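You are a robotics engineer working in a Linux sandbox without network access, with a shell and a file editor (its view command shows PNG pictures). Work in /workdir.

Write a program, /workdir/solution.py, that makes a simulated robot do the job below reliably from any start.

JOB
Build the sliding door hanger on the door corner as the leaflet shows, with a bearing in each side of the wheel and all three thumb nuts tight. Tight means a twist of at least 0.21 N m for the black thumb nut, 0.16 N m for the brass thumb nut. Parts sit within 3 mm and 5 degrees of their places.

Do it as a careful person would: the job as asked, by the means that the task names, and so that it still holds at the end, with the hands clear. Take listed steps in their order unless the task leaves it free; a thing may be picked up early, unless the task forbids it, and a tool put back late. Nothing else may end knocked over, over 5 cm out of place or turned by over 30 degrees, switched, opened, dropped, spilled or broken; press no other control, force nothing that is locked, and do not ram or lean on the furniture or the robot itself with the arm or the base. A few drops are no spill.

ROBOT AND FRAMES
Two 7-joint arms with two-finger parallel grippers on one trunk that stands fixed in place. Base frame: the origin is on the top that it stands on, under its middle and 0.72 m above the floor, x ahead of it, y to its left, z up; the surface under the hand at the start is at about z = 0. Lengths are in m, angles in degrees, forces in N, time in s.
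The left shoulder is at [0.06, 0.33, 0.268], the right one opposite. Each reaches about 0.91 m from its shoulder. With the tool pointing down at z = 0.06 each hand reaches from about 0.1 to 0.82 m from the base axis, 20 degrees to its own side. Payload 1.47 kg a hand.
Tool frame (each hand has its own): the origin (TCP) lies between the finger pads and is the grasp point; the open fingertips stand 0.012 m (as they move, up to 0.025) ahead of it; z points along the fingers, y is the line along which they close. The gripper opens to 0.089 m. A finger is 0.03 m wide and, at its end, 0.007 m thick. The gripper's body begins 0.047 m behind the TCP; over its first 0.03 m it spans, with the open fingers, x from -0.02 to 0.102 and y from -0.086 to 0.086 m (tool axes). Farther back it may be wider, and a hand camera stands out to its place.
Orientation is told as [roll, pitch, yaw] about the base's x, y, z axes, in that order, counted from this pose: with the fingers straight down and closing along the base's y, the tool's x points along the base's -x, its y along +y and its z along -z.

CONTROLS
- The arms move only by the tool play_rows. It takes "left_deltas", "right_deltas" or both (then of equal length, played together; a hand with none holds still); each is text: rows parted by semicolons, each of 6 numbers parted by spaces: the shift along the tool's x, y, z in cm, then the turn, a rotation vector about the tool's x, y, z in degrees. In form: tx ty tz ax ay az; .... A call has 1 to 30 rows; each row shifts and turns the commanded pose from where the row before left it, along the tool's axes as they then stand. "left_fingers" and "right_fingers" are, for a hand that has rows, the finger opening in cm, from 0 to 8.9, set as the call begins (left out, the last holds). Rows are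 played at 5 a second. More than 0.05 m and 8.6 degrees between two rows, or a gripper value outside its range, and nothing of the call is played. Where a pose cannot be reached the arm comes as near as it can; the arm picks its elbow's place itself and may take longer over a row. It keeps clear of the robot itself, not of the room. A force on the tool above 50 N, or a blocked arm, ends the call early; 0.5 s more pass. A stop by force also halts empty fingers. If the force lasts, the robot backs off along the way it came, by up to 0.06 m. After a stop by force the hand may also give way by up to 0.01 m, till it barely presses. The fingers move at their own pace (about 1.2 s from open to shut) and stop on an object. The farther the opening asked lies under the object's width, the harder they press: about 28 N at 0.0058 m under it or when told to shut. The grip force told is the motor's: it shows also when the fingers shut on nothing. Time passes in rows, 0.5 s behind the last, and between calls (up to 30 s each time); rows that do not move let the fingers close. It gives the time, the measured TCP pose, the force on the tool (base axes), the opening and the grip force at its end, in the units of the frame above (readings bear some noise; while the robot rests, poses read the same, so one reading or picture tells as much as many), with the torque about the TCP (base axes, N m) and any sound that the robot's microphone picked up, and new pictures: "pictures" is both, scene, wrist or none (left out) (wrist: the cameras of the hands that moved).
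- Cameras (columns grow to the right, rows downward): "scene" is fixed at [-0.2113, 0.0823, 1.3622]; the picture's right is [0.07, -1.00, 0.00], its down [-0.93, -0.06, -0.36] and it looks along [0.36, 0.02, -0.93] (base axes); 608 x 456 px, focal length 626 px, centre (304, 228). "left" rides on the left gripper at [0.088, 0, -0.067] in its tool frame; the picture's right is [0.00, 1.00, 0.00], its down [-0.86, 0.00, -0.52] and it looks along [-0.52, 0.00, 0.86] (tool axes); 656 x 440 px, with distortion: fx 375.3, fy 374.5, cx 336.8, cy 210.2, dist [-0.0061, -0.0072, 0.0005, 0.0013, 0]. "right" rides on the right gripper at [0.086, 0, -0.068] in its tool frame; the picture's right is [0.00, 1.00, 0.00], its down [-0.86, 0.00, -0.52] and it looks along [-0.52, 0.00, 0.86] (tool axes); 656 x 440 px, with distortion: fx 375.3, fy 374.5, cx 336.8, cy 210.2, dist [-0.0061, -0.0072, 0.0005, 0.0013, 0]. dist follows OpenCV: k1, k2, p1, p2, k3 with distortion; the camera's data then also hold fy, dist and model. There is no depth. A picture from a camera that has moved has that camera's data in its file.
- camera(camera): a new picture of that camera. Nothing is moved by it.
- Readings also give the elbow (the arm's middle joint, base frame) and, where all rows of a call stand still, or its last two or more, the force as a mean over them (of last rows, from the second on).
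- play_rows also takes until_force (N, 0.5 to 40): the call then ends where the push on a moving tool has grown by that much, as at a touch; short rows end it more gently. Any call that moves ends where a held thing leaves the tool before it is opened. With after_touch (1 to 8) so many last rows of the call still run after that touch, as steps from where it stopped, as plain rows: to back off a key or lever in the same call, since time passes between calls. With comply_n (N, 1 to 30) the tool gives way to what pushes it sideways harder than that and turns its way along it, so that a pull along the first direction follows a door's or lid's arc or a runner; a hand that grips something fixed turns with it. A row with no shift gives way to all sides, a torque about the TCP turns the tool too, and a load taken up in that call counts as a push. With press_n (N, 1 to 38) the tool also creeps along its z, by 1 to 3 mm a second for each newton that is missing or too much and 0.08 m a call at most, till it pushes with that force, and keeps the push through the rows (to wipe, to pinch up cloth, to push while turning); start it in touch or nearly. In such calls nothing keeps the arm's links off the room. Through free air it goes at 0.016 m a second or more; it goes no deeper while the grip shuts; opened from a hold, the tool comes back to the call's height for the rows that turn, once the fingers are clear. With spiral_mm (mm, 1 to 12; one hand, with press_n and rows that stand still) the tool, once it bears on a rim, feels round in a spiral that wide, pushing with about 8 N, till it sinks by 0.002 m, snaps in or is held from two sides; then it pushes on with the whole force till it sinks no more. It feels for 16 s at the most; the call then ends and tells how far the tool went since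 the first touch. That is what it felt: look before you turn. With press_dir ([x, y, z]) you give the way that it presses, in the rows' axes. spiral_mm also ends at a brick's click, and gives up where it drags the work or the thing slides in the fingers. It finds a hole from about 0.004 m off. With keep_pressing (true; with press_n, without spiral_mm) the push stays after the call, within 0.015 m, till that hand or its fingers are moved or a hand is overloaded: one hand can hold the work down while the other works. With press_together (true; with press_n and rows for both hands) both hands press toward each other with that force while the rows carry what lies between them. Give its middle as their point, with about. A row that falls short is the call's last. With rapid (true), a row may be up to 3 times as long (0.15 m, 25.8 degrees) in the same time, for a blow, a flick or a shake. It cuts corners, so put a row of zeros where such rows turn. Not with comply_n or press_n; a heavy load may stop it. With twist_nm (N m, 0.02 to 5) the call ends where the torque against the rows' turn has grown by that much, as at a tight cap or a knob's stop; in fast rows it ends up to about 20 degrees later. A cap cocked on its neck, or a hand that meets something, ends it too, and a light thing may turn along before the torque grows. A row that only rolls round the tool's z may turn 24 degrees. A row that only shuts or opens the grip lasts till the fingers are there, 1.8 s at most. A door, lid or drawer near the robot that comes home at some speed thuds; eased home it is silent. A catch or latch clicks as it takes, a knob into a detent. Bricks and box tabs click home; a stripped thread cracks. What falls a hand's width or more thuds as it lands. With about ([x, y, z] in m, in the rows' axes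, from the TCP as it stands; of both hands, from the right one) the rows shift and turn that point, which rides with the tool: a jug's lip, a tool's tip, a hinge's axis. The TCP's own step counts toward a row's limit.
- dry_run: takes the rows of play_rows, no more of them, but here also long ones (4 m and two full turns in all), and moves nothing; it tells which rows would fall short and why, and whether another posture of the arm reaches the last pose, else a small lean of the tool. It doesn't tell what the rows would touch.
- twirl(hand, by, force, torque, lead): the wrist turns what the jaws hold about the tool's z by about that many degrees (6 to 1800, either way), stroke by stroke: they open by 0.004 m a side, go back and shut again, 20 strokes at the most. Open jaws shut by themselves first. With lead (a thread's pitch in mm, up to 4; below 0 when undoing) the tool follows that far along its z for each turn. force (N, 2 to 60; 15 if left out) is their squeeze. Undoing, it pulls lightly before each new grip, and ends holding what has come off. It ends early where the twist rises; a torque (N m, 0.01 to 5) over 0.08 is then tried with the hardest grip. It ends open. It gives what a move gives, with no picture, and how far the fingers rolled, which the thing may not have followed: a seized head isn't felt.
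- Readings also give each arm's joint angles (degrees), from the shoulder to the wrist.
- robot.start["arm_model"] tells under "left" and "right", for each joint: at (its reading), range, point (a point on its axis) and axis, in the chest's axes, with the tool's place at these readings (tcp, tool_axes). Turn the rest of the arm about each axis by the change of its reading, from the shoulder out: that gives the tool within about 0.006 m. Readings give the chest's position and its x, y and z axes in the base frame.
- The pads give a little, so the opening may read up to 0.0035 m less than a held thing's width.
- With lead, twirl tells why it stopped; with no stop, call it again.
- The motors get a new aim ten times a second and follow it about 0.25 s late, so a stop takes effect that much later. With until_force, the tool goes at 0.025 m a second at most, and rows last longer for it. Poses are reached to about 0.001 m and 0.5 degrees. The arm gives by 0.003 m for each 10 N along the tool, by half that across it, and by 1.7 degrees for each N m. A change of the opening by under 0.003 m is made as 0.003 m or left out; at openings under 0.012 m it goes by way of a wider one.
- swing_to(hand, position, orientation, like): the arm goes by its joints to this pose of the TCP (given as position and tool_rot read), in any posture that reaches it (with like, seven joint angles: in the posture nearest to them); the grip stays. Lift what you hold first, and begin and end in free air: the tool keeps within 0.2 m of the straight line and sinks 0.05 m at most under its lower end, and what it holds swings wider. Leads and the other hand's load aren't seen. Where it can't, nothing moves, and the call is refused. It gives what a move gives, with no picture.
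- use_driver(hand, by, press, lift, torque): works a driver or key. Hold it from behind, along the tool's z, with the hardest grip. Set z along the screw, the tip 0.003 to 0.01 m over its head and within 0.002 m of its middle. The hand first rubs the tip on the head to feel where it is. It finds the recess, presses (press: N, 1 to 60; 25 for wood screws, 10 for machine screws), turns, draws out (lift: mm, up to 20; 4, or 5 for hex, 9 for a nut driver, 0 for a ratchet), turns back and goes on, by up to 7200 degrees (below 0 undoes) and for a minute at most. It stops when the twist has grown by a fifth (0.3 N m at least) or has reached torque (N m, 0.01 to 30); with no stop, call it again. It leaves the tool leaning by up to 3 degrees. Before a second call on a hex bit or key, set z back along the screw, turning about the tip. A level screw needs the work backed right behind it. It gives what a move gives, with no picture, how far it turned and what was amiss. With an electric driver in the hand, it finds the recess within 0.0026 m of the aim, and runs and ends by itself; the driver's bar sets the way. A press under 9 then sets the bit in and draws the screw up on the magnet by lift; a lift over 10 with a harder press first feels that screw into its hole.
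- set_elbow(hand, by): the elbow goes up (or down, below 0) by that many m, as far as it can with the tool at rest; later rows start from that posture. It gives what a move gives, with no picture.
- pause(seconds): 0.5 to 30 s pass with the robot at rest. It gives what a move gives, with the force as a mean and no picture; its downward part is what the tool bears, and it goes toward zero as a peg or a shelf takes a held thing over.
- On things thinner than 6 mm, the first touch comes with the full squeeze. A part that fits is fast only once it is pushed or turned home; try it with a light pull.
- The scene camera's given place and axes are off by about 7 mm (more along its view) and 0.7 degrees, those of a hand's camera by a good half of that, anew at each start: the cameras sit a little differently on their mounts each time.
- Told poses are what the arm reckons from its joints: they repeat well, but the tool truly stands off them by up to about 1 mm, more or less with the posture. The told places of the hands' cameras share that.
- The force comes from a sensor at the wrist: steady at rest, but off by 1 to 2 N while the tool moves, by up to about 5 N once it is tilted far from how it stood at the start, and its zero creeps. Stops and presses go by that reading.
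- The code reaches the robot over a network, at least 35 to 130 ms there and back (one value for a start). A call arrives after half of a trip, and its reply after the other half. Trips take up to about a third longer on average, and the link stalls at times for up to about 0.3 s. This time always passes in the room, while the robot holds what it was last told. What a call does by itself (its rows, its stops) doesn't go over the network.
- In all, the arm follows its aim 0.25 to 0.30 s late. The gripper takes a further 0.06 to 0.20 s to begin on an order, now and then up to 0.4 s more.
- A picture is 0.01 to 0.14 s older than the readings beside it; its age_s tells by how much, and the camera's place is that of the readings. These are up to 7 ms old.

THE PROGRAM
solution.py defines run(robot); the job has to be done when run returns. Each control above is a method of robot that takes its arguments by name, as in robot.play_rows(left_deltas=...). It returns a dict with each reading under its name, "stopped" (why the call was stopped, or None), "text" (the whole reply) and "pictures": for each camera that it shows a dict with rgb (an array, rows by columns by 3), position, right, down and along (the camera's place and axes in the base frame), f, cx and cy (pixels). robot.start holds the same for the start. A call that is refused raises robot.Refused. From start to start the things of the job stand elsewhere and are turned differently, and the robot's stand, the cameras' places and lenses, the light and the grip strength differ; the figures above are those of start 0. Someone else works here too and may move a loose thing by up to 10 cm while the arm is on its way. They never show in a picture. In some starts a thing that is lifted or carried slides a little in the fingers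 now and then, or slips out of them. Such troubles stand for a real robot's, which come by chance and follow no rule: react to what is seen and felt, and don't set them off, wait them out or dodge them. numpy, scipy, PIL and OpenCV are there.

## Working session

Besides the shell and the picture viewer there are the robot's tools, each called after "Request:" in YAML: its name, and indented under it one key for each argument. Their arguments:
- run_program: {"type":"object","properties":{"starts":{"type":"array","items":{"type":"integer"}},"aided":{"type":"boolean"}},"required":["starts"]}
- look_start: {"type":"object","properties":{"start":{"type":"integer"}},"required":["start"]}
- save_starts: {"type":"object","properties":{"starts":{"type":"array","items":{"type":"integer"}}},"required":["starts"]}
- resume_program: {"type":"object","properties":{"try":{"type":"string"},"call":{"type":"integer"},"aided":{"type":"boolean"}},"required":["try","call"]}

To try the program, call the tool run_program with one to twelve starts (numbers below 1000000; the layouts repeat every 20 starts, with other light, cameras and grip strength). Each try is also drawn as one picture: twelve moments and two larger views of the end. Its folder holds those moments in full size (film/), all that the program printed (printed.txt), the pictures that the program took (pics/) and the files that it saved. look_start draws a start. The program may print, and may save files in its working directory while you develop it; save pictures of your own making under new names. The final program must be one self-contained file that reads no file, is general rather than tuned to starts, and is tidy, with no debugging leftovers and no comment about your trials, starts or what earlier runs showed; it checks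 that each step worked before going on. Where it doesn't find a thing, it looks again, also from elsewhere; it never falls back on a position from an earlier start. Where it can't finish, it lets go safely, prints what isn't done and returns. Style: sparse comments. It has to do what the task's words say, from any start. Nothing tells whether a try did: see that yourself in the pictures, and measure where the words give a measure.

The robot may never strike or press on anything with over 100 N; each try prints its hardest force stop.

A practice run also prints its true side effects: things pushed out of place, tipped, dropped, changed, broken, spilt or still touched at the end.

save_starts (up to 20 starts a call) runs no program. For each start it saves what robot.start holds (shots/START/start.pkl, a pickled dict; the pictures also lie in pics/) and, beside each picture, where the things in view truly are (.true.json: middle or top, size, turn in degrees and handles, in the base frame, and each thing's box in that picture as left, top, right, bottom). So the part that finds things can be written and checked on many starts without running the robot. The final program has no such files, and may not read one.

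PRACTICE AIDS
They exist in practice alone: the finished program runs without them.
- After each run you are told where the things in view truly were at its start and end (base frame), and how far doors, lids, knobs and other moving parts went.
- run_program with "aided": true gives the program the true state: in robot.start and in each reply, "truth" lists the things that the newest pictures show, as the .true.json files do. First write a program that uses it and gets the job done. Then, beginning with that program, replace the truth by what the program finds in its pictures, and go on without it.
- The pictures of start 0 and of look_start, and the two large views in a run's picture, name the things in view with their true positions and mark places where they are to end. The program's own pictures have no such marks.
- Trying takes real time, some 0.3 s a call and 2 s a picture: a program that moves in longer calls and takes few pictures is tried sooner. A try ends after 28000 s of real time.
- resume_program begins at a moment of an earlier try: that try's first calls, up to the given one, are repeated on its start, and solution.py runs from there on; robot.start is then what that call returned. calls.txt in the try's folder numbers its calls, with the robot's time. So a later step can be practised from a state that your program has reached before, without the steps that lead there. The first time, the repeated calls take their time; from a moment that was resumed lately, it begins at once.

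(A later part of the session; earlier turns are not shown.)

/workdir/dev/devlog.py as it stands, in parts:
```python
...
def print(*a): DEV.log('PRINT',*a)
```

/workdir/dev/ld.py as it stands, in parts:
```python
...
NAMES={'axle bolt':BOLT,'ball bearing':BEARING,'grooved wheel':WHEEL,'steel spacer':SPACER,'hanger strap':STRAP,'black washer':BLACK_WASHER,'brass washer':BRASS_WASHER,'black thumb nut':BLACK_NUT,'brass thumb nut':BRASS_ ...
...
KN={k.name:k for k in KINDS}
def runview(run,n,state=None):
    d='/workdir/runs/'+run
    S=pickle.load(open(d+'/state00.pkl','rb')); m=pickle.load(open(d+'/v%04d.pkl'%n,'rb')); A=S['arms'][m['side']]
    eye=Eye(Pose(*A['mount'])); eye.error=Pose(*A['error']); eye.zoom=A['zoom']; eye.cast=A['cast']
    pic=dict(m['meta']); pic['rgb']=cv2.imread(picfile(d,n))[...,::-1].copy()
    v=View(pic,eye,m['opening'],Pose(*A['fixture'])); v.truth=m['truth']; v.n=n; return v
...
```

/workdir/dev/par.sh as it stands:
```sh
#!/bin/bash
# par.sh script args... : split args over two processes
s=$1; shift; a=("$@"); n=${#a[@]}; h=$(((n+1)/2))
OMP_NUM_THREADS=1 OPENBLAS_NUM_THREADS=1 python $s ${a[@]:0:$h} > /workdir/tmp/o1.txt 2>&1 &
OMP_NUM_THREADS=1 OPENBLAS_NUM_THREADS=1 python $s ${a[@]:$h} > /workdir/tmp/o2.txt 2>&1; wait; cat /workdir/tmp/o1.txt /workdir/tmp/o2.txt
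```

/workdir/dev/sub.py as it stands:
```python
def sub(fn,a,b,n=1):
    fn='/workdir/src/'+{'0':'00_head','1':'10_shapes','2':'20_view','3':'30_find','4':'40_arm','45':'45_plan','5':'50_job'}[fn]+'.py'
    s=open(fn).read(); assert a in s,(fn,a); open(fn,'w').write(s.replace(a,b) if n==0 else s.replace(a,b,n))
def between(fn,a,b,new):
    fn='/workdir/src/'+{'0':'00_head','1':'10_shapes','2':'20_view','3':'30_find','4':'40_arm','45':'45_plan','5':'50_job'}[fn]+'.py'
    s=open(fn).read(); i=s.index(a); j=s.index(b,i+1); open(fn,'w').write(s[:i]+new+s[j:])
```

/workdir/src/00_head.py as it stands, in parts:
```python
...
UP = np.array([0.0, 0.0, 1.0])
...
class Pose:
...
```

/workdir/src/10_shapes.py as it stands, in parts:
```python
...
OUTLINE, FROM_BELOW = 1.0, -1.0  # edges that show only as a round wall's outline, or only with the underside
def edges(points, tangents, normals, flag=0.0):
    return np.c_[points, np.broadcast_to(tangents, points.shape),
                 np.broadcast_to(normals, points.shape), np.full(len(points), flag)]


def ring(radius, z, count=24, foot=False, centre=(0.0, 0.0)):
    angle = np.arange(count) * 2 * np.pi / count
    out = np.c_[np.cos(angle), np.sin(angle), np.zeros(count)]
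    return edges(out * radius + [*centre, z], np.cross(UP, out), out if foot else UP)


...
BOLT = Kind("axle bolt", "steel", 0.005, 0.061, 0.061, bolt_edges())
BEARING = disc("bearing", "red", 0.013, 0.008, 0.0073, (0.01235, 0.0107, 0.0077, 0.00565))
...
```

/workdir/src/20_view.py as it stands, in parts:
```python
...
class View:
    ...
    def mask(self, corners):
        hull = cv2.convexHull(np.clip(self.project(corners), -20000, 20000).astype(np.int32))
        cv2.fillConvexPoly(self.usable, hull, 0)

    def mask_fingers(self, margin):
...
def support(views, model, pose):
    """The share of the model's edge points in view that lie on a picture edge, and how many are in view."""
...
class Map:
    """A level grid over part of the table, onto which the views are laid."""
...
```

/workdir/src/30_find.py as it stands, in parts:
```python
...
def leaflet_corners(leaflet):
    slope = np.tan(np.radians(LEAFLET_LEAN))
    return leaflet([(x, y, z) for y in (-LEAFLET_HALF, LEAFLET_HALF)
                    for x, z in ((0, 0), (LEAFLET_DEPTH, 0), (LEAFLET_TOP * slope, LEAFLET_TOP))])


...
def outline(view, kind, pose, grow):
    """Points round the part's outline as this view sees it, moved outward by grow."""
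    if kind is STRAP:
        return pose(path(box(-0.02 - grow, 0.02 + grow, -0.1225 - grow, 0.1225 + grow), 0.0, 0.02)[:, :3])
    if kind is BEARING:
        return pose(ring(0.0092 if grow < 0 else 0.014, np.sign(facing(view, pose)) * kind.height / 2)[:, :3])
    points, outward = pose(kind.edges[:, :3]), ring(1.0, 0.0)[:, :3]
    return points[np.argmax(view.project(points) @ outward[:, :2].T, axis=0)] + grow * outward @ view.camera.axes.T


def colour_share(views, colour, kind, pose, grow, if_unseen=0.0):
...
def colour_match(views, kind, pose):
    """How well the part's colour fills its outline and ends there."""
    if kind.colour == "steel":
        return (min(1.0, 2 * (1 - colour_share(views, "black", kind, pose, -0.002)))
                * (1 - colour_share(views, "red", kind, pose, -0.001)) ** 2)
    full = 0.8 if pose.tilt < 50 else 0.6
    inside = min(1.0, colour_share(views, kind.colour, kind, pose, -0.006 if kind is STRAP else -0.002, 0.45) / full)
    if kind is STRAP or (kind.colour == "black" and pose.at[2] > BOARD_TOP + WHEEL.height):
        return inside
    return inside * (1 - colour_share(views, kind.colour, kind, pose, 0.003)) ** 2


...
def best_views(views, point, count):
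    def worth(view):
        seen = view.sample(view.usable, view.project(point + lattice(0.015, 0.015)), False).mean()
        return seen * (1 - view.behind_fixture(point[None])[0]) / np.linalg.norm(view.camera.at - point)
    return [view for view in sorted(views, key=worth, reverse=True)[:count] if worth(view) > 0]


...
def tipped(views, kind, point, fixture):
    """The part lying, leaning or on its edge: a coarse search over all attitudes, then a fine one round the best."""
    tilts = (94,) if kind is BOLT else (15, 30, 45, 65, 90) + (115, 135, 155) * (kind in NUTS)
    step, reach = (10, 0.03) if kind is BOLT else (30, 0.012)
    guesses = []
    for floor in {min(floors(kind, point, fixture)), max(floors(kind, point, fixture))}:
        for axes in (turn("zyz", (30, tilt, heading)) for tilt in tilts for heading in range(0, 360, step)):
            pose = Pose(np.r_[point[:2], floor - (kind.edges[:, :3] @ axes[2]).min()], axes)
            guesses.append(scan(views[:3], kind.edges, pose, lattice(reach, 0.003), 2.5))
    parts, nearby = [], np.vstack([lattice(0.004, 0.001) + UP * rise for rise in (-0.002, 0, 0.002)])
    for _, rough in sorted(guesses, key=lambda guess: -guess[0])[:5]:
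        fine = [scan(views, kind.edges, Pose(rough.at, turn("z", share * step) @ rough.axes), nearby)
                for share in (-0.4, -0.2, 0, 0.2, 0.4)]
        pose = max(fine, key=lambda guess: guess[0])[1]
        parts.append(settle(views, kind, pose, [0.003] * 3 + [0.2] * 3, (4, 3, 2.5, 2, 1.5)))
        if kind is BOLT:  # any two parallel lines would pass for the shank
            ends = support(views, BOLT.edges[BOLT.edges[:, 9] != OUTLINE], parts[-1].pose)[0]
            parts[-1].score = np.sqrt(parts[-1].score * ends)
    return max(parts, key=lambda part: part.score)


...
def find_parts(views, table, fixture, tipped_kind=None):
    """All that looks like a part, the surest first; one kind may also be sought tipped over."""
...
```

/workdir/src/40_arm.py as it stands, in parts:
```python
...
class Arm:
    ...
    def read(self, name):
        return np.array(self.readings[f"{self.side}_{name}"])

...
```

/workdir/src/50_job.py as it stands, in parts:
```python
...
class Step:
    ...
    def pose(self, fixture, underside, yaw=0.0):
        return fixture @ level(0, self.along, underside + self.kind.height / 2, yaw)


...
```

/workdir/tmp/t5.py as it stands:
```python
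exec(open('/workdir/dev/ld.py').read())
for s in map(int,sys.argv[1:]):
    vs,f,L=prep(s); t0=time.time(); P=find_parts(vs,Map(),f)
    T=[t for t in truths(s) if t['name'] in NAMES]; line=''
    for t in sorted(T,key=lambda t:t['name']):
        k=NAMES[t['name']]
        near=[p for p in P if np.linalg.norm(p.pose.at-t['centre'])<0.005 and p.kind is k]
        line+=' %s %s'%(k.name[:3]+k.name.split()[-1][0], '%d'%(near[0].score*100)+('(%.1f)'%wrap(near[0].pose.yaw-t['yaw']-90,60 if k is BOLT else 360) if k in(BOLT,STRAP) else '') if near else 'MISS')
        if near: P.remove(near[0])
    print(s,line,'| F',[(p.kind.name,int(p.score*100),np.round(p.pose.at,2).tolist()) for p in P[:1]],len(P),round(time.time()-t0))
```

```bash
cd /workdir && cat > tmp/e.py <<'E'
exec(open('/workdir/dev/sub.py').read())
sub('3','''    if kind is BEARING:
        return pose(ring(0.0092''','''    if kind is BOLT:
        return pose(UP * np.linspace(-0.027, 0.027, 19)[:, None])
    if kind is BEARING:
        return pose(ring(0.0092''')
E
python tmp/e.py; cat > tmp/x.py <<'E'
exec(open('/workdir/dev/off.py').read())
def show(vs,P,T):
    for p in P:
        if p.kind.colour=='steel':
            n=best_views(vs,p.pose.at,5); true=any(NAMES.get(t['name']) is p.kind and np.linalg.norm(t['centre']-p.pose.at)<0.005 for t in T)
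            print('T' if true else ' f',p.kind.name[:4],(p.pose.at*1e3).round(),round(p.pose.tilt),'%.2f'%p.score,'wood %.2f steel %.2f black %.2f'%tuple(colour_share(n,c,p.kind,p.pose,-0.002) for c in('wood','steel','black')))
for a in sys.argv[1:]:
    run,k=a.split(':'); ns,near,tk,done=pickle.load(open('/workdir/runs/%s/k%04d.pkl'%(run,int(k)),'rb'))
    S=pickle.load(open('/workdir/runs/%s/state00.pkl'%run,'rb')); fx=Pose(*S['fixture']); L=Pose(*S['leaflet'])
    vs=[runview(run,n) for n in ns]
    for v in vs: v.mask_fingers(0.003); v.mask(leaflet_corners(L))
    show(vs,find_parts(vs,Map(near[0]-.24,near[0]+.24,near[1]-.24,near[1]+.24),fx,tk and KN[tk]),[t for v in vs for t in v.truth])
E
dev/par.sh tmp/x.py 030_start166:109 030_start166:136 030_start167:134 030_start170:383 030_start167:166 030_start167:202  030_start170:278
```

```text
T spac [ 463. -379.    5.] 0 0.69 wood 0.00 steel 0.91 black 0.25
T axle [ 397. -281.    7.] 85 0.48 wood 0.00 steel 0.71 black 0.40
 f spac [161.  20.  16.] 0 0.38 wood 0.94 steel 0.03 black 0.01
 f axle [ 205. -101.   10.] 89 0.34 wood 0.09 steel 0.06 black 0.53
T spac [ 463. -379.    5.] 0 0.79 wood 0.00 steel 0.60 black 0.19
T axle [ 397. -281.    7.] 85 0.60 wood 0.00 steel 0.63 black 0.36
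 f axle [ 389. -223.    7.] 86 0.34 wood 0.00 steel 0.11 black 0.05
 f axle [ 299. -296.    9.] 85 0.33 wood 0.04 steel 0.38 black 0.22
T spac [246.   6.   5.] 0 0.83 wood 0.00 steel 0.88 black 0.38
 f spac [270. 247.  17.] 0 0.44 wood 0.97 steel 0.00 black 0.00
T axle [377.  37.  22.] 89 0.43 wood 0.01 steel 0.66 black 0.54
 f axle [374. 213.  66.] 90 0.42 wood 0.61 steel 0.06 black 0.02
T spac [ 388. -266.   23.] 0 0.80 wood 0.06 steel 0.62 black 0.12
 f spac [ 228. -108.   17.] 0 0.43 wood 0.96 steel 0.00 black 0.00
 f axle [ 107. -369.   43.] 0 0.35 wood 0.00 steel 0.60 black 0.05
T spac [246.   4.   5.] 0 0.62 wood 0.00 steel 0.98 black 0.33
 f axle [269. 214.   7.] 84 0.36 wood 0.05 steel 0.18 black 0.28
 f spac [291.  88.  17.] 0 0.35 wood 0.92 steel 0.02 black 0.06
T axle [378.  35.  23.] 88 0.62 wood 0.04 steel 0.38 black 0.24
 f axle [496. -33.   1.] 88 0.44 wood 0.95 steel 0.00 black 0.00
 f axle [420. 108.  50.] 88 0.42 wood 0.49 steel 0.01 black 0.00
 f spac [ 228. -108.   17.] 0 0.41 wood 0.96 steel 0.00 black 0.00
 f axle [ 106. -366.   43.] 0 0.35 wood 0.00 steel 0.45 black 0.04
 f spac [ 115. -329.    5.] 0 0.35 wood 0.00 steel 0.30 black 0.01
```

```bash
cd /workdir && cat > tmp/e.py <<'E'
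exec(open('/workdir/dev/sub.py').read())
sub('3','''        return (min(1.0, 2 * (1 - colour_share(views, "black", kind, pose, -0.002)))
                * (1 - colour_share(views, "red", kind, pose, -0.001)) ** 2)
''','''        steel, black = (colour_share(views, colour, kind, pose, -0.002) for colour in ("steel", "black"))
        red = colour_share(views, "red", kind, pose, -0.001)
        return min(1.0, 4 * steel) * min(1.0, (3 if kind is BOLT else 2) * (1 - black)) * (1 - red) ** 2
''')
sub('3','''        if kind is BOLT:  # any two parallel lines would pass for the shank
            ends = support(views, BOLT.edges[BOLT.edges[:, 9] != OUTLINE], parts[-1].pose)[0]
            parts[-1].score = np.sqrt(parts[-1].score * ends)
''','')
E
python tmp/e.py; dev/par.sh tmp/x.py 030_start166:109 030_start166:136 030_start167:134 030_start170:383 030_start167:166 030_start167:202  030_start170:278;  dev/par.sh tmp/t5.py $(seq 100 119) | awk '{print $1,$2,$3,$(NF-30>0?0:1)}' >/dev/null; cat tmp/o1.txt tmp/o2.txt | sed 's/beab.*whew/../' | cut -c1-130
```

```text
T spac [ 463. -379.    5.] 0 0.69 wood 0.00 steel 0.91 black 0.25
T axle [ 397. -281.    7.] 85 0.52 wood 0.00 steel 0.71 black 0.40
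 f axle [ 118. -299.    7.] 81 0.40 wood 0.00 steel 0.65 black 0.00
 f axle [158.  21.  43.] 0 0.34 wood 0.42 steel 0.37 black 0.41
T spac [ 463. -379.    5.] 0 0.79 wood 0.00 steel 0.60 black 0.19
T axle [ 397. -281.    7.] 85 0.62 wood 0.00 steel 0.63 black 0.36
T spac [246.   6.   5.] 0 0.83 wood 0.00 steel 0.88 black 0.38
T axle [377.  37.  22.] 89 0.48 wood 0.01 steel 0.66 black 0.54
 f axle [268. 253.  43.] 0 0.41 wood 0.22 steel 0.45 black 0.43
 f axle [282. 119.  22.] 88 0.40 wood 0.35 steel 0.29 black 0.53
 f axle [273. 237.  42.] 0 0.38 wood 0.45 steel 0.41 black 0.43
T spac [ 388. -266.   23.] 0 0.80 wood 0.06 steel 0.62 black 0.12
 f axle [ 225. -107.   42.] 0 0.36 wood 0.31 steel 0.47 black 0.64
 f axle [ 107. -369.   43.] 0 0.35 wood 0.00 steel 0.60 black 0.05
T spac [246.   4.   5.] 0 0.62 wood 0.00 steel 0.98 black 0.33
T axle [379.  37.  23.] 87 0.41 wood 0.28 steel 0.61 black 0.71
 f axle [289.  83.  42.] 0 0.37 wood 0.34 steel 0.48 black 0.59
 f axle [280. 137.  22.] 87 0.33 wood 0.40 steel 0.39 black 0.73
T axle [378.  35.  23.] 88 0.67 wood 0.04 steel 0.38 black 0.24
 f axle [ 700. -286.    8.] 80 0.38 wood 0.16 steel 0.63 black 0.21
 f axle [ 106. -366.   43.] 0 0.35 wood 0.00 steel 0.45 black 0.04
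 f spac [ 115. -329.    5.] 0 0.35 wood 0.00 steel 0.30 black 0.01
 f axle [ 225. -106.   42.] 0 0.33 wood 0.30 steel 0.41 black 0.63
100  axlb 69(3.6) .. 74 strs 74(0.3) spas 78 | F [] 0 13
101  axlb 71(-4.6) .. 69 strs 59(-0.4) spas 76 | F [] 0 11
102  axlb 63(0.7) .. 70 strs 63(0.3) spas 73 | F [] 0 12
103  axlb 63(-1.3) .. 63 strs 53(-0.3) spas 71 | F [('axle bolt', 33, [-0.04, 0.35, 0.04])] 1 13
104  axlb 66(0.5) .. 73 strs 74(-0.1) spas 80 | F [] 0 13
105  axlb 66(0.2) .. 63 strs 60(-0.1) spas 74 | F [] 0 13
106  axlb 61(2.0) .. 69 strs 71(-0.2) spas 71 | F [] 0 14
107  axlb 59(0.6) .. 64 strs 73(0.4) spas 63 | F [] 0 14
108  axlb 68(0.2) .. 70 strs 67(0.3) spas 83 | F [] 0 13
109  axlb 72(7.7) .. 77 strs 77(-0.4) spas 76 | F [] 0 14
110  axlb 53(3.5) .. 76 strs 70(0.5) spas 78 | F [] 0 14
111  axlb 66(0.3) .. 75 strs 70(0.1) spas 68 | F [] 0 12
112  axlb 69(1.2) .. 69 strs 55(-0.4) spas 78 | F [] 0 12
113  axlb 68(0.7) .. 73 strs 58(0.4) spas 82 | F [] 0 13
114  axlb 55(0.1) .. 68 strs 49(1.0) spas 81 | F [] 0 14
115  axlb 73(1.1) .. 69 strs 69(0.4) spas 83 | F [] 0 14
116  axlb 67(0.5) .. 74 strs 73(0.5) spas 81 | F [] 0 15
117  axlb 63(-1.3) .. 72 strs 76(0.2) spas 69 | F [] 0 14
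118  axlb 66(-0.2) .. 58 strs 68(-0.1) spas 66 | F [('axle bolt', 34, [0.65, -0.59, 0.04])] 1 14
119  axlb 64(0.6) .. 62 strs 68(0.4) spas 81 | F [] 0 14
```

```bash
cd /workdir; ls; wc -l src/*; cat src/50_job.py
```

```text
data
dev
pics
runs
shots
solution.py
src
src_bak_021
src_bak_027
start0
tmp
   79 src/00_head.py
  123 src/10_shapes.py
  241 src/20_view.py
  277 src/30_find.py
  197 src/40_arm.py
  132 src/45_plan.py
  613 src/50_job.py
 1662 total
# ---- The job


@dataclass(eq=False)
class Step:
    """One part's place on the fixture: heights are those of its underside."""
    kind: Kind
    along: float
    seat: float
    bite: float  # how far above the underside the fingertips hold it
    ledge: float = 0.0  # where the fingertips come to rest
    tight: float = 0.0
    pitch_mm: float = 0.0

    @property
    def entry(self):
        return BOARD_TOP if self.kind is BOLT else POST_TOP + 0.001 * (self.along < POSTS[1])

    @property
    def yaws(self):
        return range(0, 360, {BOLT: 60, STRAP: 360}.get(self.kind, 15))

    def accepts(self, held):
        """Whether the part can be mounted as it sits in the fingers."""
        centred = abs(held.pose.at[0]) < 0.003 or not self.tight
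        return centred and held.pose.axes[2, 2] < 0 and held.pose.tilt < (26 if self.kind is STRAP else 7)

    def pose(self, fixture, underside, yaw=0.0):
        return fixture @ level(0, self.along, underside + self.kind.height / 2, yaw)


STEPS = (Step(BOLT, 0.0, POCKET_FLOOR, 0.030),
         Step(BEARING, 0.0, 0.0195, 0.002),
         Step(WHEEL, 0.0, 0.0205, 0.004),
         Step(BEARING, 0.0, 0.035, 0.004, ledge=WHEEL_TOP),
         Step(SPACER, 0.0, 0.043, 0.002),
         Step(STRAP, 0.0975, DOOR_TOP, 0.001),
         Step(BRASS_WASHER, 0.0, 0.058, -0.0025, ledge=0.058),
         *(Step(BLACK_WASHER, y, 0.058, -0.0025, ledge=0.058) for y in POSTS[1:]),
         *(Step(BLACK_NUT, y, 0.061, 0.004, tight=0.21, pitch_mm=1.25) for y in POSTS[1:]),
         Step(BRASS_NUT, 0.0, 0.061, 0.004, tight=0.16, pitch_mm=1.5))

# Stations to look from: x, y toward the arm's own side, and the wrist turns taken there.
ROUND = (45, 135, 225, 315)
SURVEY = ((0.32, 0.42, ROUND), (0.34, 0.11, ROUND[::-1]), (0.47, 0.08, (180,)), (0.23, 0.13, (150, 230)))
WIDE_SURVEY = tuple((x, y, (60, 180, 300)) for x, y in ((0.22, 0.58), (0.48, 0.52), (0.50, 0.28), (0.28, 0.28),
                                                        (0.46, 0.04), (0.22, 0.04)))
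SLACKS = ((0.014, 0), (0.007, 10), (0.004, 20))  # how much wider than a part the fingers come down, and at what cost
LOOKOUT, LOW_TRAVEL, TRIES = 0.30, 0.105, 16

# Offsets at which a part is tried on its post; the camera is least sure along the tool's x.
PECKS = sorted(((0.0007 * (i + j % 2 / 2), 0.0006 * j, 0.0) for i in range(-6, 6) for j in range(-2, 3)),
               key=lambda offset: np.hypot(offset[0], 2.1 * offset[1]))[:36]


class Unfinished(Exception):
    """The job cannot go on."""


class Job:
    def __init__(self, robot):
        readings = dict(robot.start)
        self.arms = [Arm(robot, side, readings) for side in SHOULDER]
        self.arm = self.fixture = self.leaflet = self.wood = self.held = self.last_place = None
        self.loose, self.missed, self.bumps, self.done, self.at_post = [], [], [], [], False

    def terrain(self, without=None):
        built = [Part(step.kind, step.pose(self.fixture, step.seat), 1.0) for step in self.done]
        return Terrain(self.fixture, self.leaflet, self.wood, built + [p for p in self.loose if p is not without],
                       self.bumps)

    def body(self, opening):
        """The points of the hand, and of what it holds, that must stay clear of things."""
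        points = hand_points(opening, opening)
        return points if self.held is None else np.vstack([points, self.held.pose(self.held.kind.edges[:, :3])])

    def route(self, target, opening):
        """The lowest way across that clears everything."""
        arm, terrain, body = self.arm, self.terrain(), self.body(opening)
        for height in np.arange(LOW_TRAVEL, LOOKOUT + 0.03, 0.02):
            start, end = (arm.drawn_in(pose.shifted(UP * max(0, height - pose.at[2]))) for pose in (arm.pose, target))
            across = arm.arc(start, end)
            swept = [pose for a, b in zip([start] + across, across) for pose in arm.line(a, b, 0.012)]
            if terrain.headroom(np.vstack([pose(body) for pose in swept]), 0.008) > 0.012:
                break
        return arm.line(arm.pose, start) + across + arm.line(end, target, 0.02)

    def travel(self, target, opening=None):
        self.arm.follow(self.route(target, self.arm.opening if opening is None else opening), opening)

    def park(self):
        """Take the arm aside, into its plain posture."""
        arm = self.arm
        arm.play(self.route(arm.parking, arm.opening) if self.wood is not None else arm.arc(arm.pose, arm.parking))
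        arm.swing(arm.parking)

    def engage(self, arm):
        """Park the other arm, so that this one has the table to itself."""
        if self.arm not in (arm, None):
            self.park()
        self.arm = arm

    # -- Looking

    def look_round(self, at, wrists):
        arm, views = self.arm, []
        first = hand_pose(at, wrists[0] + bearing_of(np.array(at) - SHOULDER[arm.side]))
        if self.wood is None:
            arm.rise(min(at[2], LOOKOUT))
            arm.follow(arm.arc(arm.pose, first))
        else:
            self.travel(first, 0.089)
        for wrist in wrists:
            if views:
                arm.roll_to(wrist)
            views.append(arm.look())
        return views

    def tour(self, stations):
        views = []
        for arm in sorted(self.arms, key=lambda arm: arm is not self.arm):
            self.engage(arm)
            for x, y, wrists in stations:
                views += self.look_round((x, arm.sign * y, LOOKOUT), wrists)
        return views

    def survey(self):
        """Find the fixture, the leaflet and the parts, and calibrate both cameras on the fixture."""
        for arm in self.arms[::-1]:
            arm.swing(arm.from_polar(0.29, arm.sign * 23, 0.32, 0, 0, 90))
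        views = self.tour(SURVEY)
        for arm in self.arms:
            arm.learn_mount()
            learn_cast([view for view in views if view.eye is arm.eye])
        if not self.calibrate(views, find_fixture(views)):
            views += self.tour(WIDE_SURVEY)
            if not self.calibrate(views, find_fixture(views)):
                raise Unfinished("the door corner was not found")
        self.leaflet = find_leaflet(views, self.fixture)[0]
        self.take_stock(views)
        for arm in sorted(self.arms, key=lambda arm: arm is not self.arm):
            self.engage(arm)
            views += self.look_round(self.fixture([0, 0.07, 0.16]), (300, 220, 140, 60))
        self.calibrate(views, self.fixture)
        DEV.survey(self, views)  #D

    def calibrate(self, views, guess):
        fits = []
        for arm in self.arms:
            own = [view for view in views if view.eye is arm.eye]
            fits.append(calibrate(own, guess))
            if support(own, FIXTURE_EDGES, fits[-1])[0] < 0.45:
                return False
        for arm, pose in zip(self.arms, fits):
            arm.fixture = pose
        self.fixture = level(*(fits[0].at + fits[1].at) / 2, (fits[0].yaw + fits[1].yaw) / 2)
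        return True

    def is_loose(self, part):
        """False for what is already on the fixture, and for the fixture's own screws and studs."""
        spot = self.fixture.inverse()(part.pose.at)
        if not within(spot, BENCH) or any(np.hypot(*(spot[:2] - fixed)) < 0.008 for fixed in SCREWS):
            return False
        taken = {step.along for step in self.done} | set(POSTS[1:])
        return all(np.hypot(spot[0], spot[1] - y) > 0.01 for y in taken)

    def take_stock(self, views, near=None, tipped_kind=None):
        """Bring the list of loose parts up to date, near one place or all over the table."""
        for view in views:
            view.mask_fingers(0.003)
            view.mask(leaflet_corners(self.leaflet))
        table = Map() if near is None else Map(near[0] - 0.24, near[0] + 0.24, near[1] - 0.24, near[1] + 0.24)
        found = list(filter(self.is_loose, find_parts(views, table, self.fixture, tipped_kind)))
        older = [replace(part, score=part.score * (0.9 if np.linalg.norm(part.pose.at - near) < 0.15 else 1.0))
                 for part in self.loose if near is not None]
        self.loose = surest(found + older)
        table = Map()
        spots = np.dstack([table.xy, np.zeros(table.xy.shape[:2])])
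        wood = table.blend(views, "wood", TRAY_TOP) > 0.6
        self.wood = wood if near is None else self.wood | wood & (np.linalg.norm(spots - near * [1, 1, 0], axis=2) < 0.12)
        self.wood &= ~within(self.fixture.inverse()(spots), BOARD, 0.03)
        for part in found:
            self.wood &= ~(part.covers(spots, 0.012) & (part.floor < 0.005 and part.kind.colour in ("brass", "red")))
        DEV.stock(self, found, views, near, tipped_kind)  #D

    def clear_of_leaflet(self, place):
        return np.array([min(place[0], self.fixture.at[0] + 0.18), place[1], 0.0])

    def look_near(self, place):
        arm = min(self.arms, key=lambda arm: np.linalg.norm(place - SHOULDER[arm.side]) - 0.2 * (arm is self.arm))
        self.engage(arm)
        reach, azimuth = arm.polar(hand_pose(self.clear_of_leaflet(place), 0))[:2]
        station = arm.from_polar(np.clip(reach, 0.22, 0.56), np.clip(azimuth, -70, 70), 0.25, 0, 0, 180)
        return self.look_round(station.at, (80, 180, 280))

    def look_slantwise(self, place):
        """Views from all sides, which also show a part that stands on its edge."""
        arm, terrain, views, place = self.arm, self.terrain(), [], self.clear_of_leaflet(place)
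        for wrist in range(315, 44, -45):
            pose = hand_pose(place + UP * 0.16, bearing_of(place - SHOULDER[arm.side]) + wrist) @ level(0.07, 0, 0)
            if (arm.may_reach(pose) and terrain.leeway(pose(self.body(0.089))) >= 0.016
                    and arm.reaches(self.route(pose, 0.089))):
                self.travel(pose, 0.089)
                views.append(arm.look())
        return views

    def known(self, kind, least=CLEAR):
        """The loose parts of this kind, the surest first, but for those that twice proved not to be there."""
        def refuted(part):
            return sum(other.kind is kind and other.covers(part.pose.at, 0.0) for other in self.missed) > 1
        parts = [part for part in self.loose if part.kind is kind and part.score > least and not refuted(part)]
        return sorted(parts, key=lambda part: -part.score)

    def inspect(self, place, kind):
        """Look over a place, and harder if a part of this kind is still missing."""
        views = self.look_near(place)
        self.take_stock(views, place)
        if len(self.known(kind)) < sum(step.kind is kind for step in STEPS[len(self.done):]):
            self.take_stock(views + self.look_slantwise(place), place, kind)

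    def locate(self, kind):
        """The likeliest loose part of this kind; the search widens until one is seen clearly."""
        place, self.last_place = self.last_place, None
        if place is not None:
            self.inspect(place, kind)
        for stations in (None, SURVEY, WIDE_SURVEY):
            if stations and not self.known(kind):
                self.take_stock(self.tour(stations), tipped_kind=kind)
            for part in self.known(kind, DOUBTFUL)[:3]:
                if not self.known(kind):
                    self.inspect(part.pose.at, kind)
        if not self.known(kind):
            raise Unfinished(f"no {kind.name} was found")
        return self.known(kind)[0]

    def confirm(self, part):
        """Check from close by that the part is there, and where exactly."""
        view = self.arm.look()
        seen = sight(view, part)
        DEV.fit("confirm", view, seen, part)  #D
        if seen.score < 0.42:
            self.loose.remove(part)
            self.missed.append(part)
            self.last_place = part.pose.at
            raise Setback("it is not where it was seen")
        believed, part.pose = part.pose, seen.pose
        if believed.axes[:, 2] @ seen.pose.axes[:, 2] < 0:
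            raise Setback("it lies the other way up")

    # -- Picking up and setting down

    def grasps(self, part, step):
        """Cost, arm and grasp for each grasp that fits; roomy and upright ones cost least."""
        kind, terrain, width = part.kind, self.terrain(part), 2 * part.kind.radius
        tilt_mended = 96 if part.pose.axes[2, 2] < -0.3 else 50
        for grasp in square_grasps(part):
            pose = grasp_pose(part, grasp, step.bite)
            arms = [arm for arm in self.arms if arm.may_reach(pose)]
            if not arms:
                continue
            rooms = [(0.06 / min(0.008, leeway) + extra, width + slack) for slack, extra in SLACKS
                     if (leeway := terrain.leeway(pose(hand_points(width + slack, width))))]
            if not rooms:
                continue
            cost, grasp.opening = min(rooms)
            line_of_sight = np.linspace(pose([0.087, 0, -0.1]), part.pose.at + UP * 0.004, 12)[:-1]
            cost += 30 * (terrain.headroom(line_of_sight, 0.004) < 0) + 25 * bool(grasp.shift) + abs(grasp.lean)
            grip = Part(kind, pose.inverse() @ part.pose, 1.0)
            tilt_left = righting(kind, grip.pose.axes[:, 2])[1]
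            cost += tilt_left / 2 + 60 * (tilt_left > tilt_mended)
            for arm in arms:
                direct = step.accepts(grip) and any(
                    arm.may_reach(step.pose(self.fixture, step.entry, yaw) @ grip.pose.inverse()) for yaw in step.yaws)
                yield cost + self.strain(arm, pose) + 80 * (not direct), arm, grasp

    def choose_grasp(self, part, step):
        options, misses = list(self.grasps(part, step)), dict.fromkeys(self.arms, 0)
        while options and sum(misses.values()) < 80:
            option = min(options, key=lambda option: option[0] + 20 * (misses[option[1]] // 5))
            options.remove(option)
            _, arm, grasp = option
            self.engage(arm)
            pose = grasp_pose(part, grasp, step.bite)
            above = pose @ level(0, 0, -0.09)
            if arm.reaches(self.route(above, grasp.opening) + arm.line(above, pose) + [pose.shifted(UP * 0.008)]):
                DEV.log("grasp", part.kind.name, part.pose.at, arm.side, grasp.yaw, grasp.lean, grasp.shift, grasp.opening, "cost", _, list(misses.values()))  #D
                return grasp
            misses[arm] += 1
        self.drag_clear(part)
        raise Setback("no hand could grip it where it lay")

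    def drag_clear(self, part):
        """Press on a part that is hemmed in, and slide it into the open."""
        terrain, fingers, top = self.terrain(part), hand_points(0.0, 0.0), 2 * part.pose.at[2] - part.floor
        slide, options = terrain.way_out(part), []
        self.loose.remove(part)
        for yaw in range(0, 360, 15):
            pose = hand_pose(np.r_[part.pose.at[:2], top + tip_length(0.0)], yaw)
< truncated lines 319-328 >
...arm.feel(pose.shifted(UP * (part.floor - top)), 3):
                    arm.play(arm.line(arm.pose, arm.pose.shifted(slide), 0.002), press_n=7)
                return

    def strain(self, arm, pose):
        reach, *_, wrist = arm.polar(pose)
        crowding = max(0, 0.26 - arm.from_other_shoulder(pose)) + 2 * max(0, 0.17 - arm.wrist_distance(pose))
        return 12 * ((wrist - 180) / 150) ** 2 + 100 * max(0, reach - 0.5) + 600 * crowding + 4 * (arm is not self.arm)

    def pick(self, part, step):
        kind, grasp = part.kind, self.choose_grasp(part, step)
        bite = fitting_bite(part, grasp.lean, step.bite)
        arm, first_yaw, top = self.arm, part.pose.yaw, 2 * (part.pose.at[2] - part.floor) - bite

        def aim(back):
            follow = wrap(part.pose.yaw - first_yaw) if kind is STRAP else 0.0
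            return grasp_pose(part, replace(grasp, yaw=grasp.yaw + follow), bite) @ level(0, 0, -back)
        self.travel(aim(0.09), grasp.opening)
        self.confirm(part)
        arm.move(aim(top + 0.025))
        self.confirm(part)
        arm.move(aim(top + 0.006), 0.004)
        self.last_place = part.pose.at
        self.loose.remove(part)
        on_floor, free_torque = abs(bite) < 0.0005, arm.read("torque")
        if arm.feel(arm.steer(aim(-0.003 * on_floor), [0, 0, 0.022]), 4, 0.001 if on_floor else 0.0015):
            if arm.pose.at[2] > aim(0).at[2] + 0.003:
                side = -np.sign((arm.read("torque") - free_torque) @ arm.pose.axes[:, 0])
                DEV.log("met", (arm.read("torque") - free_torque) @ arm.pose.axes, side)  #D
                self.bumps.append(arm.pose([0, side * (arm.opening / 2 + 0.007), tip_length(arm.opening)]))
                raise Setback("the fingers met something on their way down")
            arm.move(arm.pose.shifted(UP * (0.0006 if on_floor else 0.0015)))
        arm.set_fingers(2 * kind.radius - 0.008)
        if not arm.holds(kind):
            raise Setback("the fingers did not close on it")
        self.held = Part(kind, squared(kind, arm.pose.inverse() @ part.pose), part.score)
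        lifted = arm.pose.shifted(UP * 0.008)
        arm.follow(arm.line(arm.pose, lifted, 0.003) + arm.line(lifted, lifted @ level(0, 0, -0.05), 0.015))
        self.check_grip()

    def check_grip(self):
        """Measure how the part now sits between the fingers."""
        arm, kind = self.arm, self.held.kind
        if not arm.holds(kind):
            raise Setback("it slipped from the fingers")
        view = arm.look()
        view.fixture = None
        seen = in_hand(view, self.held)
        DEV.fit("held", view, Part(kind, view.tool @ seen.pose, seen.score), Part(kind, view.tool @ self.held.pose, 0))  #D
        self.held = seen

    @property
    def underside(self):
        return (self.arm.pose @ self.held.pose).at[2] - self.held.kind.height / 2

    def release(self):
        arm = self.arm
        arm.set_fingers(arm.opening + 0.010)
        self.held = None
        arm.follow(arm.line(arm.pose, arm.pose @ level(0, 0, -0.075), 0.015))

    def resting_poses(self, lean):
        """Poses in which the leaning hand lowers what it holds onto a free spot, the handiest first."""
        arm, body = self.arm, self.body(self.arm.opening)
        spots = [spot for spot in self.terrain().free_spots(0.05)
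                 if 0.26 < arm.polar(hand_pose(spot, 0))[0] < 0.48 and arm.from_other_shoulder(level(*spot)) > 0.26]
        spots.sort(key=lambda spot: np.linalg.norm(spot - arm.pose.at))
        poses = []
        for yaw in range(0, 360, 20):
            hand = hand_pose((0, 0, 0), yaw, lean)
            offset = np.r_[hand(self.held.pose.at)[:2], hand(body)[:, 2].min()]
            poses += [hand.shifted(spot - offset) for spot in spots[:160:2]]
        poses = [pose for pose in poses if arm.may_reach(pose) and arm.may_reach(pose @ level(0, 0, -0.14))]

        def cost(pose):
            """A part that stays tipped is easiest to take again with its top pointing away from the shoulder."""
            outward = turn("z", arm.polar(pose)[1])[:, 0] @ pose.axes @ self.held.pose.axes[:, 2]
            return self.strain(arm, pose) + 30 * np.linalg.norm(pose.at - arm.pose.at) - 20 * outward * (lean < 45)
        return sorted(poses, key=cost)

    def set_down(self):
        """Stand the held part on a free spot, or let it tip flat there, so that it can be taken squarely."""
        arm, kind, terrain = self.arm, self.held.kind, self.terrain()
        lean, tilt_left = righting(kind, self.held.pose.axes[:, 2])
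        body = self.body(arm.opening + 0.01)
        for pose in self.resting_poses(lean):
            above = pose.shifted(UP * 0.012)
            if (terrain.leeway(pose.shifted(UP * 0.003)(body)) >= 0.016
                    and arm.reaches(self.route(above, arm.opening) + [pose] + arm.line(pose, pose @ level(0, 0, -0.1)))):
                break
        else:
            raise Unfinished(f"there is no free spot for the {kind.name}")
        self.travel(above)
        arm.feel(pose.shifted(UP * -0.008), 3)
        rest = arm.pose @ self.held.pose
        self.release()
        self.last_place = rest.at
        if tilt_left < 5 and kind is not STRAP:
            self.last_place = None
            self.loose.append(Part(kind, level(*rest.at[:2], kind.height / 2, rest.yaw), 1.0))

    # -- Building

    def mounting_yaw(self, step):
        """The part's turn at its place that suits the hand best."""
        arm, terrain, options = self.arm, self.terrain(), []
        for yaw in step.yaws:
            pose = step.pose(arm.fixture, step.entry, yaw) @ self.held.pose.inverse()
            if arm.may_reach(pose) and terrain.leeway(pose(hand_points(arm.opening + 0.01, arm.opening)[-200:])):
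                options.append((abs(wrap(pose.yaw - arm.fixture.yaw - 180)) / 15 + self.strain(arm, pose), yaw))
        if not options:
            raise Setback("the hand cannot bring it to its place this way round")
        return min(options)[1]

    def mount(self, step):
        """Bring the held part onto its post, or into its pocket, and down to its seat."""
        arm, yaw, aside = self.arm, self.mounting_yaw(step), np.zeros(3)

        def aim(underside, fine=True):
            target = step.pose(arm.fixture, underside, yaw).shifted(aside) @ self.held.pose.inverse()
            return arm.steer(target, self.held.pose([0, 0, -step.kind.height / 2])) if fine else target

        def is_in():
            return self.underside < step.entry - (0.002 if step.tight else 0.003)
        self.travel(aim(step.entry + 0.015, fine=False))
        free_force, self.at_post = arm.read("force"), True
        for number, peck in enumerate(PECKS[:5] if step.kind is BOLT else PECKS):
            if number % 9 == 0:
                arm.rise(aim(step.entry + 0.013).at[2])
                self.check_grip()
                if not step.accepts(self.held):
                    raise Setback("it has turned in the fingers")
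            arm.rise(aim(step.entry + 0.003).at[2])
            aside = turn("z", arm.pose.yaw) @ peck
            arm.move(aim(step.entry + 0.003), 0.001)
            for force in (3, 5):
                if not is_in():
                    arm.feel(aim(step.entry - 0.007), force, 0.0008)
                    DEV.log("entry", step.kind.name, number, "under", self.underside - step.entry, "off", (arm.pose.at - aim(0).at)[:2])  #D
            if not is_in() and (step.kind is BOLT or number % 18 == 17):
                self.feel_for_hole(8, 3, free_force)
                DEV.log("spiral", step.kind.name, "under", self.underside - step.entry, "off", (arm.pose.at - aim(0).at)[:2])  #D
            if is_in():
                break
        else:
            raise Setback("it does not go in")
        self.last_place = step.pose(arm.fixture, 0).at
        if step.tight:
            self.tighten(step)
        else:
            self.lower(step, aim, free_force)
        self.release()

    def feel_for_hole(self, force, width_mm, free_force):
        arm = self.arm
        stopped = arm.play([arm.pose] * 2, press_n=force, spiral_mm=width_mm, press_dir=list(-arm.pose.axes[2]))
        if stopped and "left the tool" in stopped:
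            raise Setback(stopped)
        arm.ease(free_force)

    def lower(self, step, aim, free_force):
        arm = self.arm

        def goal():
            fingertips = arm.pose.at[2] - tip_length(arm.opening)
            return max(step.seat, step.ledge - (fingertips - self.underside))

        def is_down():
            return self.underside < goal() + 0.0018
        if self.underside > goal() + 0.014:
            arm.feel(aim(goal() + 0.01), 5, 0.003)
        for force in (4, 7, 10, 14):
            if self.underside > goal() + 0.0008:
                arm.feel(aim(goal() - 0.001 - 0.0004 * force), force)
            DEV.log("lower", step.kind.name, "short", self.underside - goal(), "off", (arm.pose.at - aim(0).at)[:2])  #D
            if force > 4 and not is_down():
                self.check_grip()
            if force > 4 and not is_down():
                self.feel_for_hole(force + 2, 1.5, free_force)
            if is_down():
                return arm.ease(free_force)
        raise Setback("it sticks above its seat")

    def over_post(self, step, fingertips, yaw):
        post = min(POSTS, key=lambda along: abs(along - step.along))
        return hand_pose(self.arm.fixture([0, post, fingertips + tip_length(2 * step.kind.radius)]), yaw)

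    def tighten(self, step):
        """Run the nut down in short bouts, setting the hand back on it between them, until it proves tight."""
        arm, self.held, reserve = self.arm, None, 0.10
        for bout in range(1, 10):
            stopped = arm.command("twirl", hand=arm.side, by=800, lead=step.pitch_mm, torque=0.08)
            DEV.log("twirl", step.kind.name, "off", arm.pose.at - self.over_post(step, step.seat + step.bite, 0).at, stopped)  #D
            if stopped and "twist" not in stopped:
                raise Setback(stopped)
            if stopped:
                arm.roll_to(230)
            to_go = 0 if stopped else max(0.0, 0.007 - 0.0022 * step.pitch_mm * bout)
            arm.move(self.over_post(step, step.seat + step.bite + to_go, arm.pose.yaw), 0.001)
            if stopped and self.withstands(step.kind, step.tight + reserve):
                return
            reserve = max(0.025, reserve - 0.025 * bool(stopped))
        raise Setback("it does not get tight")

    def withstands(self, kind, torque):
        """Turn the nut on with the hardest grip; tells whether the twist rose to this torque.

        The jaws shut within the same call, so that the twist is counted from nought.
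        """
        arm, opening = self.arm, self.arm.opening
        stopped = arm.play([arm.pose @ level(0, 0, 0, 2.5 * max(0, row - 4)) for row in range(30)], 0, twist_nm=torque)
        on_nut = arm.holds(kind)
        DEV.log("twist", kind.name, torque, on_nut, arm.polar(arm.pose)[5], stopped)  #D
        arm.set_fingers(opening)
        return bool(on_nut and stopped and "torque" in stopped)

    def mend(self, step):
        """Press down a part that was left short of its seat, or go on tightening a nut."""
        arm, kind, self.at_post = self.arm, step.kind, False
        if kind is BOLT:
            return
        opening, height = (2 * kind.radius + 0.014, step.bite + 0.003) if step.tight else (0.014, kind.height - 0.001)
        self.travel(self.over_post(step, POST_TOP + 0.045, 180), opening)
        arm.feel(self.over_post(step, step.seat + height, 180), 6, 0.002)
        if step.tight:
            arm.set_fingers(2 * kind.radius - 0.008)
            if not arm.holds(kind):
                raise Setback("it is not on its post")
            self.tighten(step)
        self.release()

    def is_seated(self, step):
        """Look whether the part sits at its place, from other sides too if need be."""
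        arm = self.arm
        expected = step.pose(arm.fixture, step.seat)
        for side in (None, 180, 240, 130):
            if side:
                self.travel(hand_pose(expected.at * [1, 1, 0] + UP * 0.135, side), 0.06)
            view = arm.look()
            seen = on_post(view, step.kind, expected)
            DEV.fit("seated", view, seen, Part(step.kind, expected, 0))  #D
            if seen.score > (0.3 if step.seat > DOOR_TOP else 0.42) and abs(seen.pose.at[2] - expected.at[2]) < 0.0025:
                return True
        return False

    def back_off(self):
        """Lift clear after a setback, and put down whatever is still held."""
        arm = self.arm
        if self.held is not None and not arm.holds(self.held.kind):
            self.last_place, self.held = arm.pose.at * [1, 1, 0], None
            self.at_post = np.linalg.norm(self.last_place - self.fixture([0, STEPS[len(self.done)].along, 0])) < 0.05
        if self.held is None and arm.read("finger_force") > 8 and arm.opening > 0.003:
            arm.set_fingers(arm.opening + 0.012)
        arm.rise(0.135)
        if self.held is not None:
            self.set_down()
            self.at_post = False
        if arm.is_contorted:
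            self.park()

    def carry_out(self, step):
        for _ in range(TRIES):
            try:
                self.back_off()
                if self.at_post:
                    self.mend(step)
                else:
                    self.pick(self.locate(step.kind), step)
                    if not step.accepts(self.held):
                        continue
                    self.mount(step)
                if not self.is_seated(step):
                    raise Setback("it is not seen at its place")
                self.last_place, self.at_post = None, False
                self.done.append(step)
                DEV.done(self, step)  #D
                return
            except Setback as setback:
                print(f"{step.kind.name}: {setback}")
                DEV.log("SETBACK", step.kind.name, setback)  #D
        raise Unfinished(f"the {step.kind.name} could not be fitted")

    def withdraw(self):
        """Leave both hands empty and clear of the work."""
        try:
            if self.wood is not None:
                self.back_off()
                self.travel(self.arm.parking, 0.089)
        except (Setback, Unfinished) as trouble:
            print(f"The hand could not be parked: {trouble}")

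    def build(self):
        try:
            if self.wood is None:
                self.survey()
            for step in STEPS[len(self.done):]:
                self.carry_out(step)
            print("The hanger is built and its three thumb nuts are tight.")
        except (Setback, Unfinished) as trouble:
            print(f"Stopped: {trouble}. Not fitted: {', '.join(step.kind.name for step in STEPS[len(self.done):])}.")
        self.withdraw()


def run(robot):
    robot = DEV.wrap(robot)  #D
    Job(robot).build()
```

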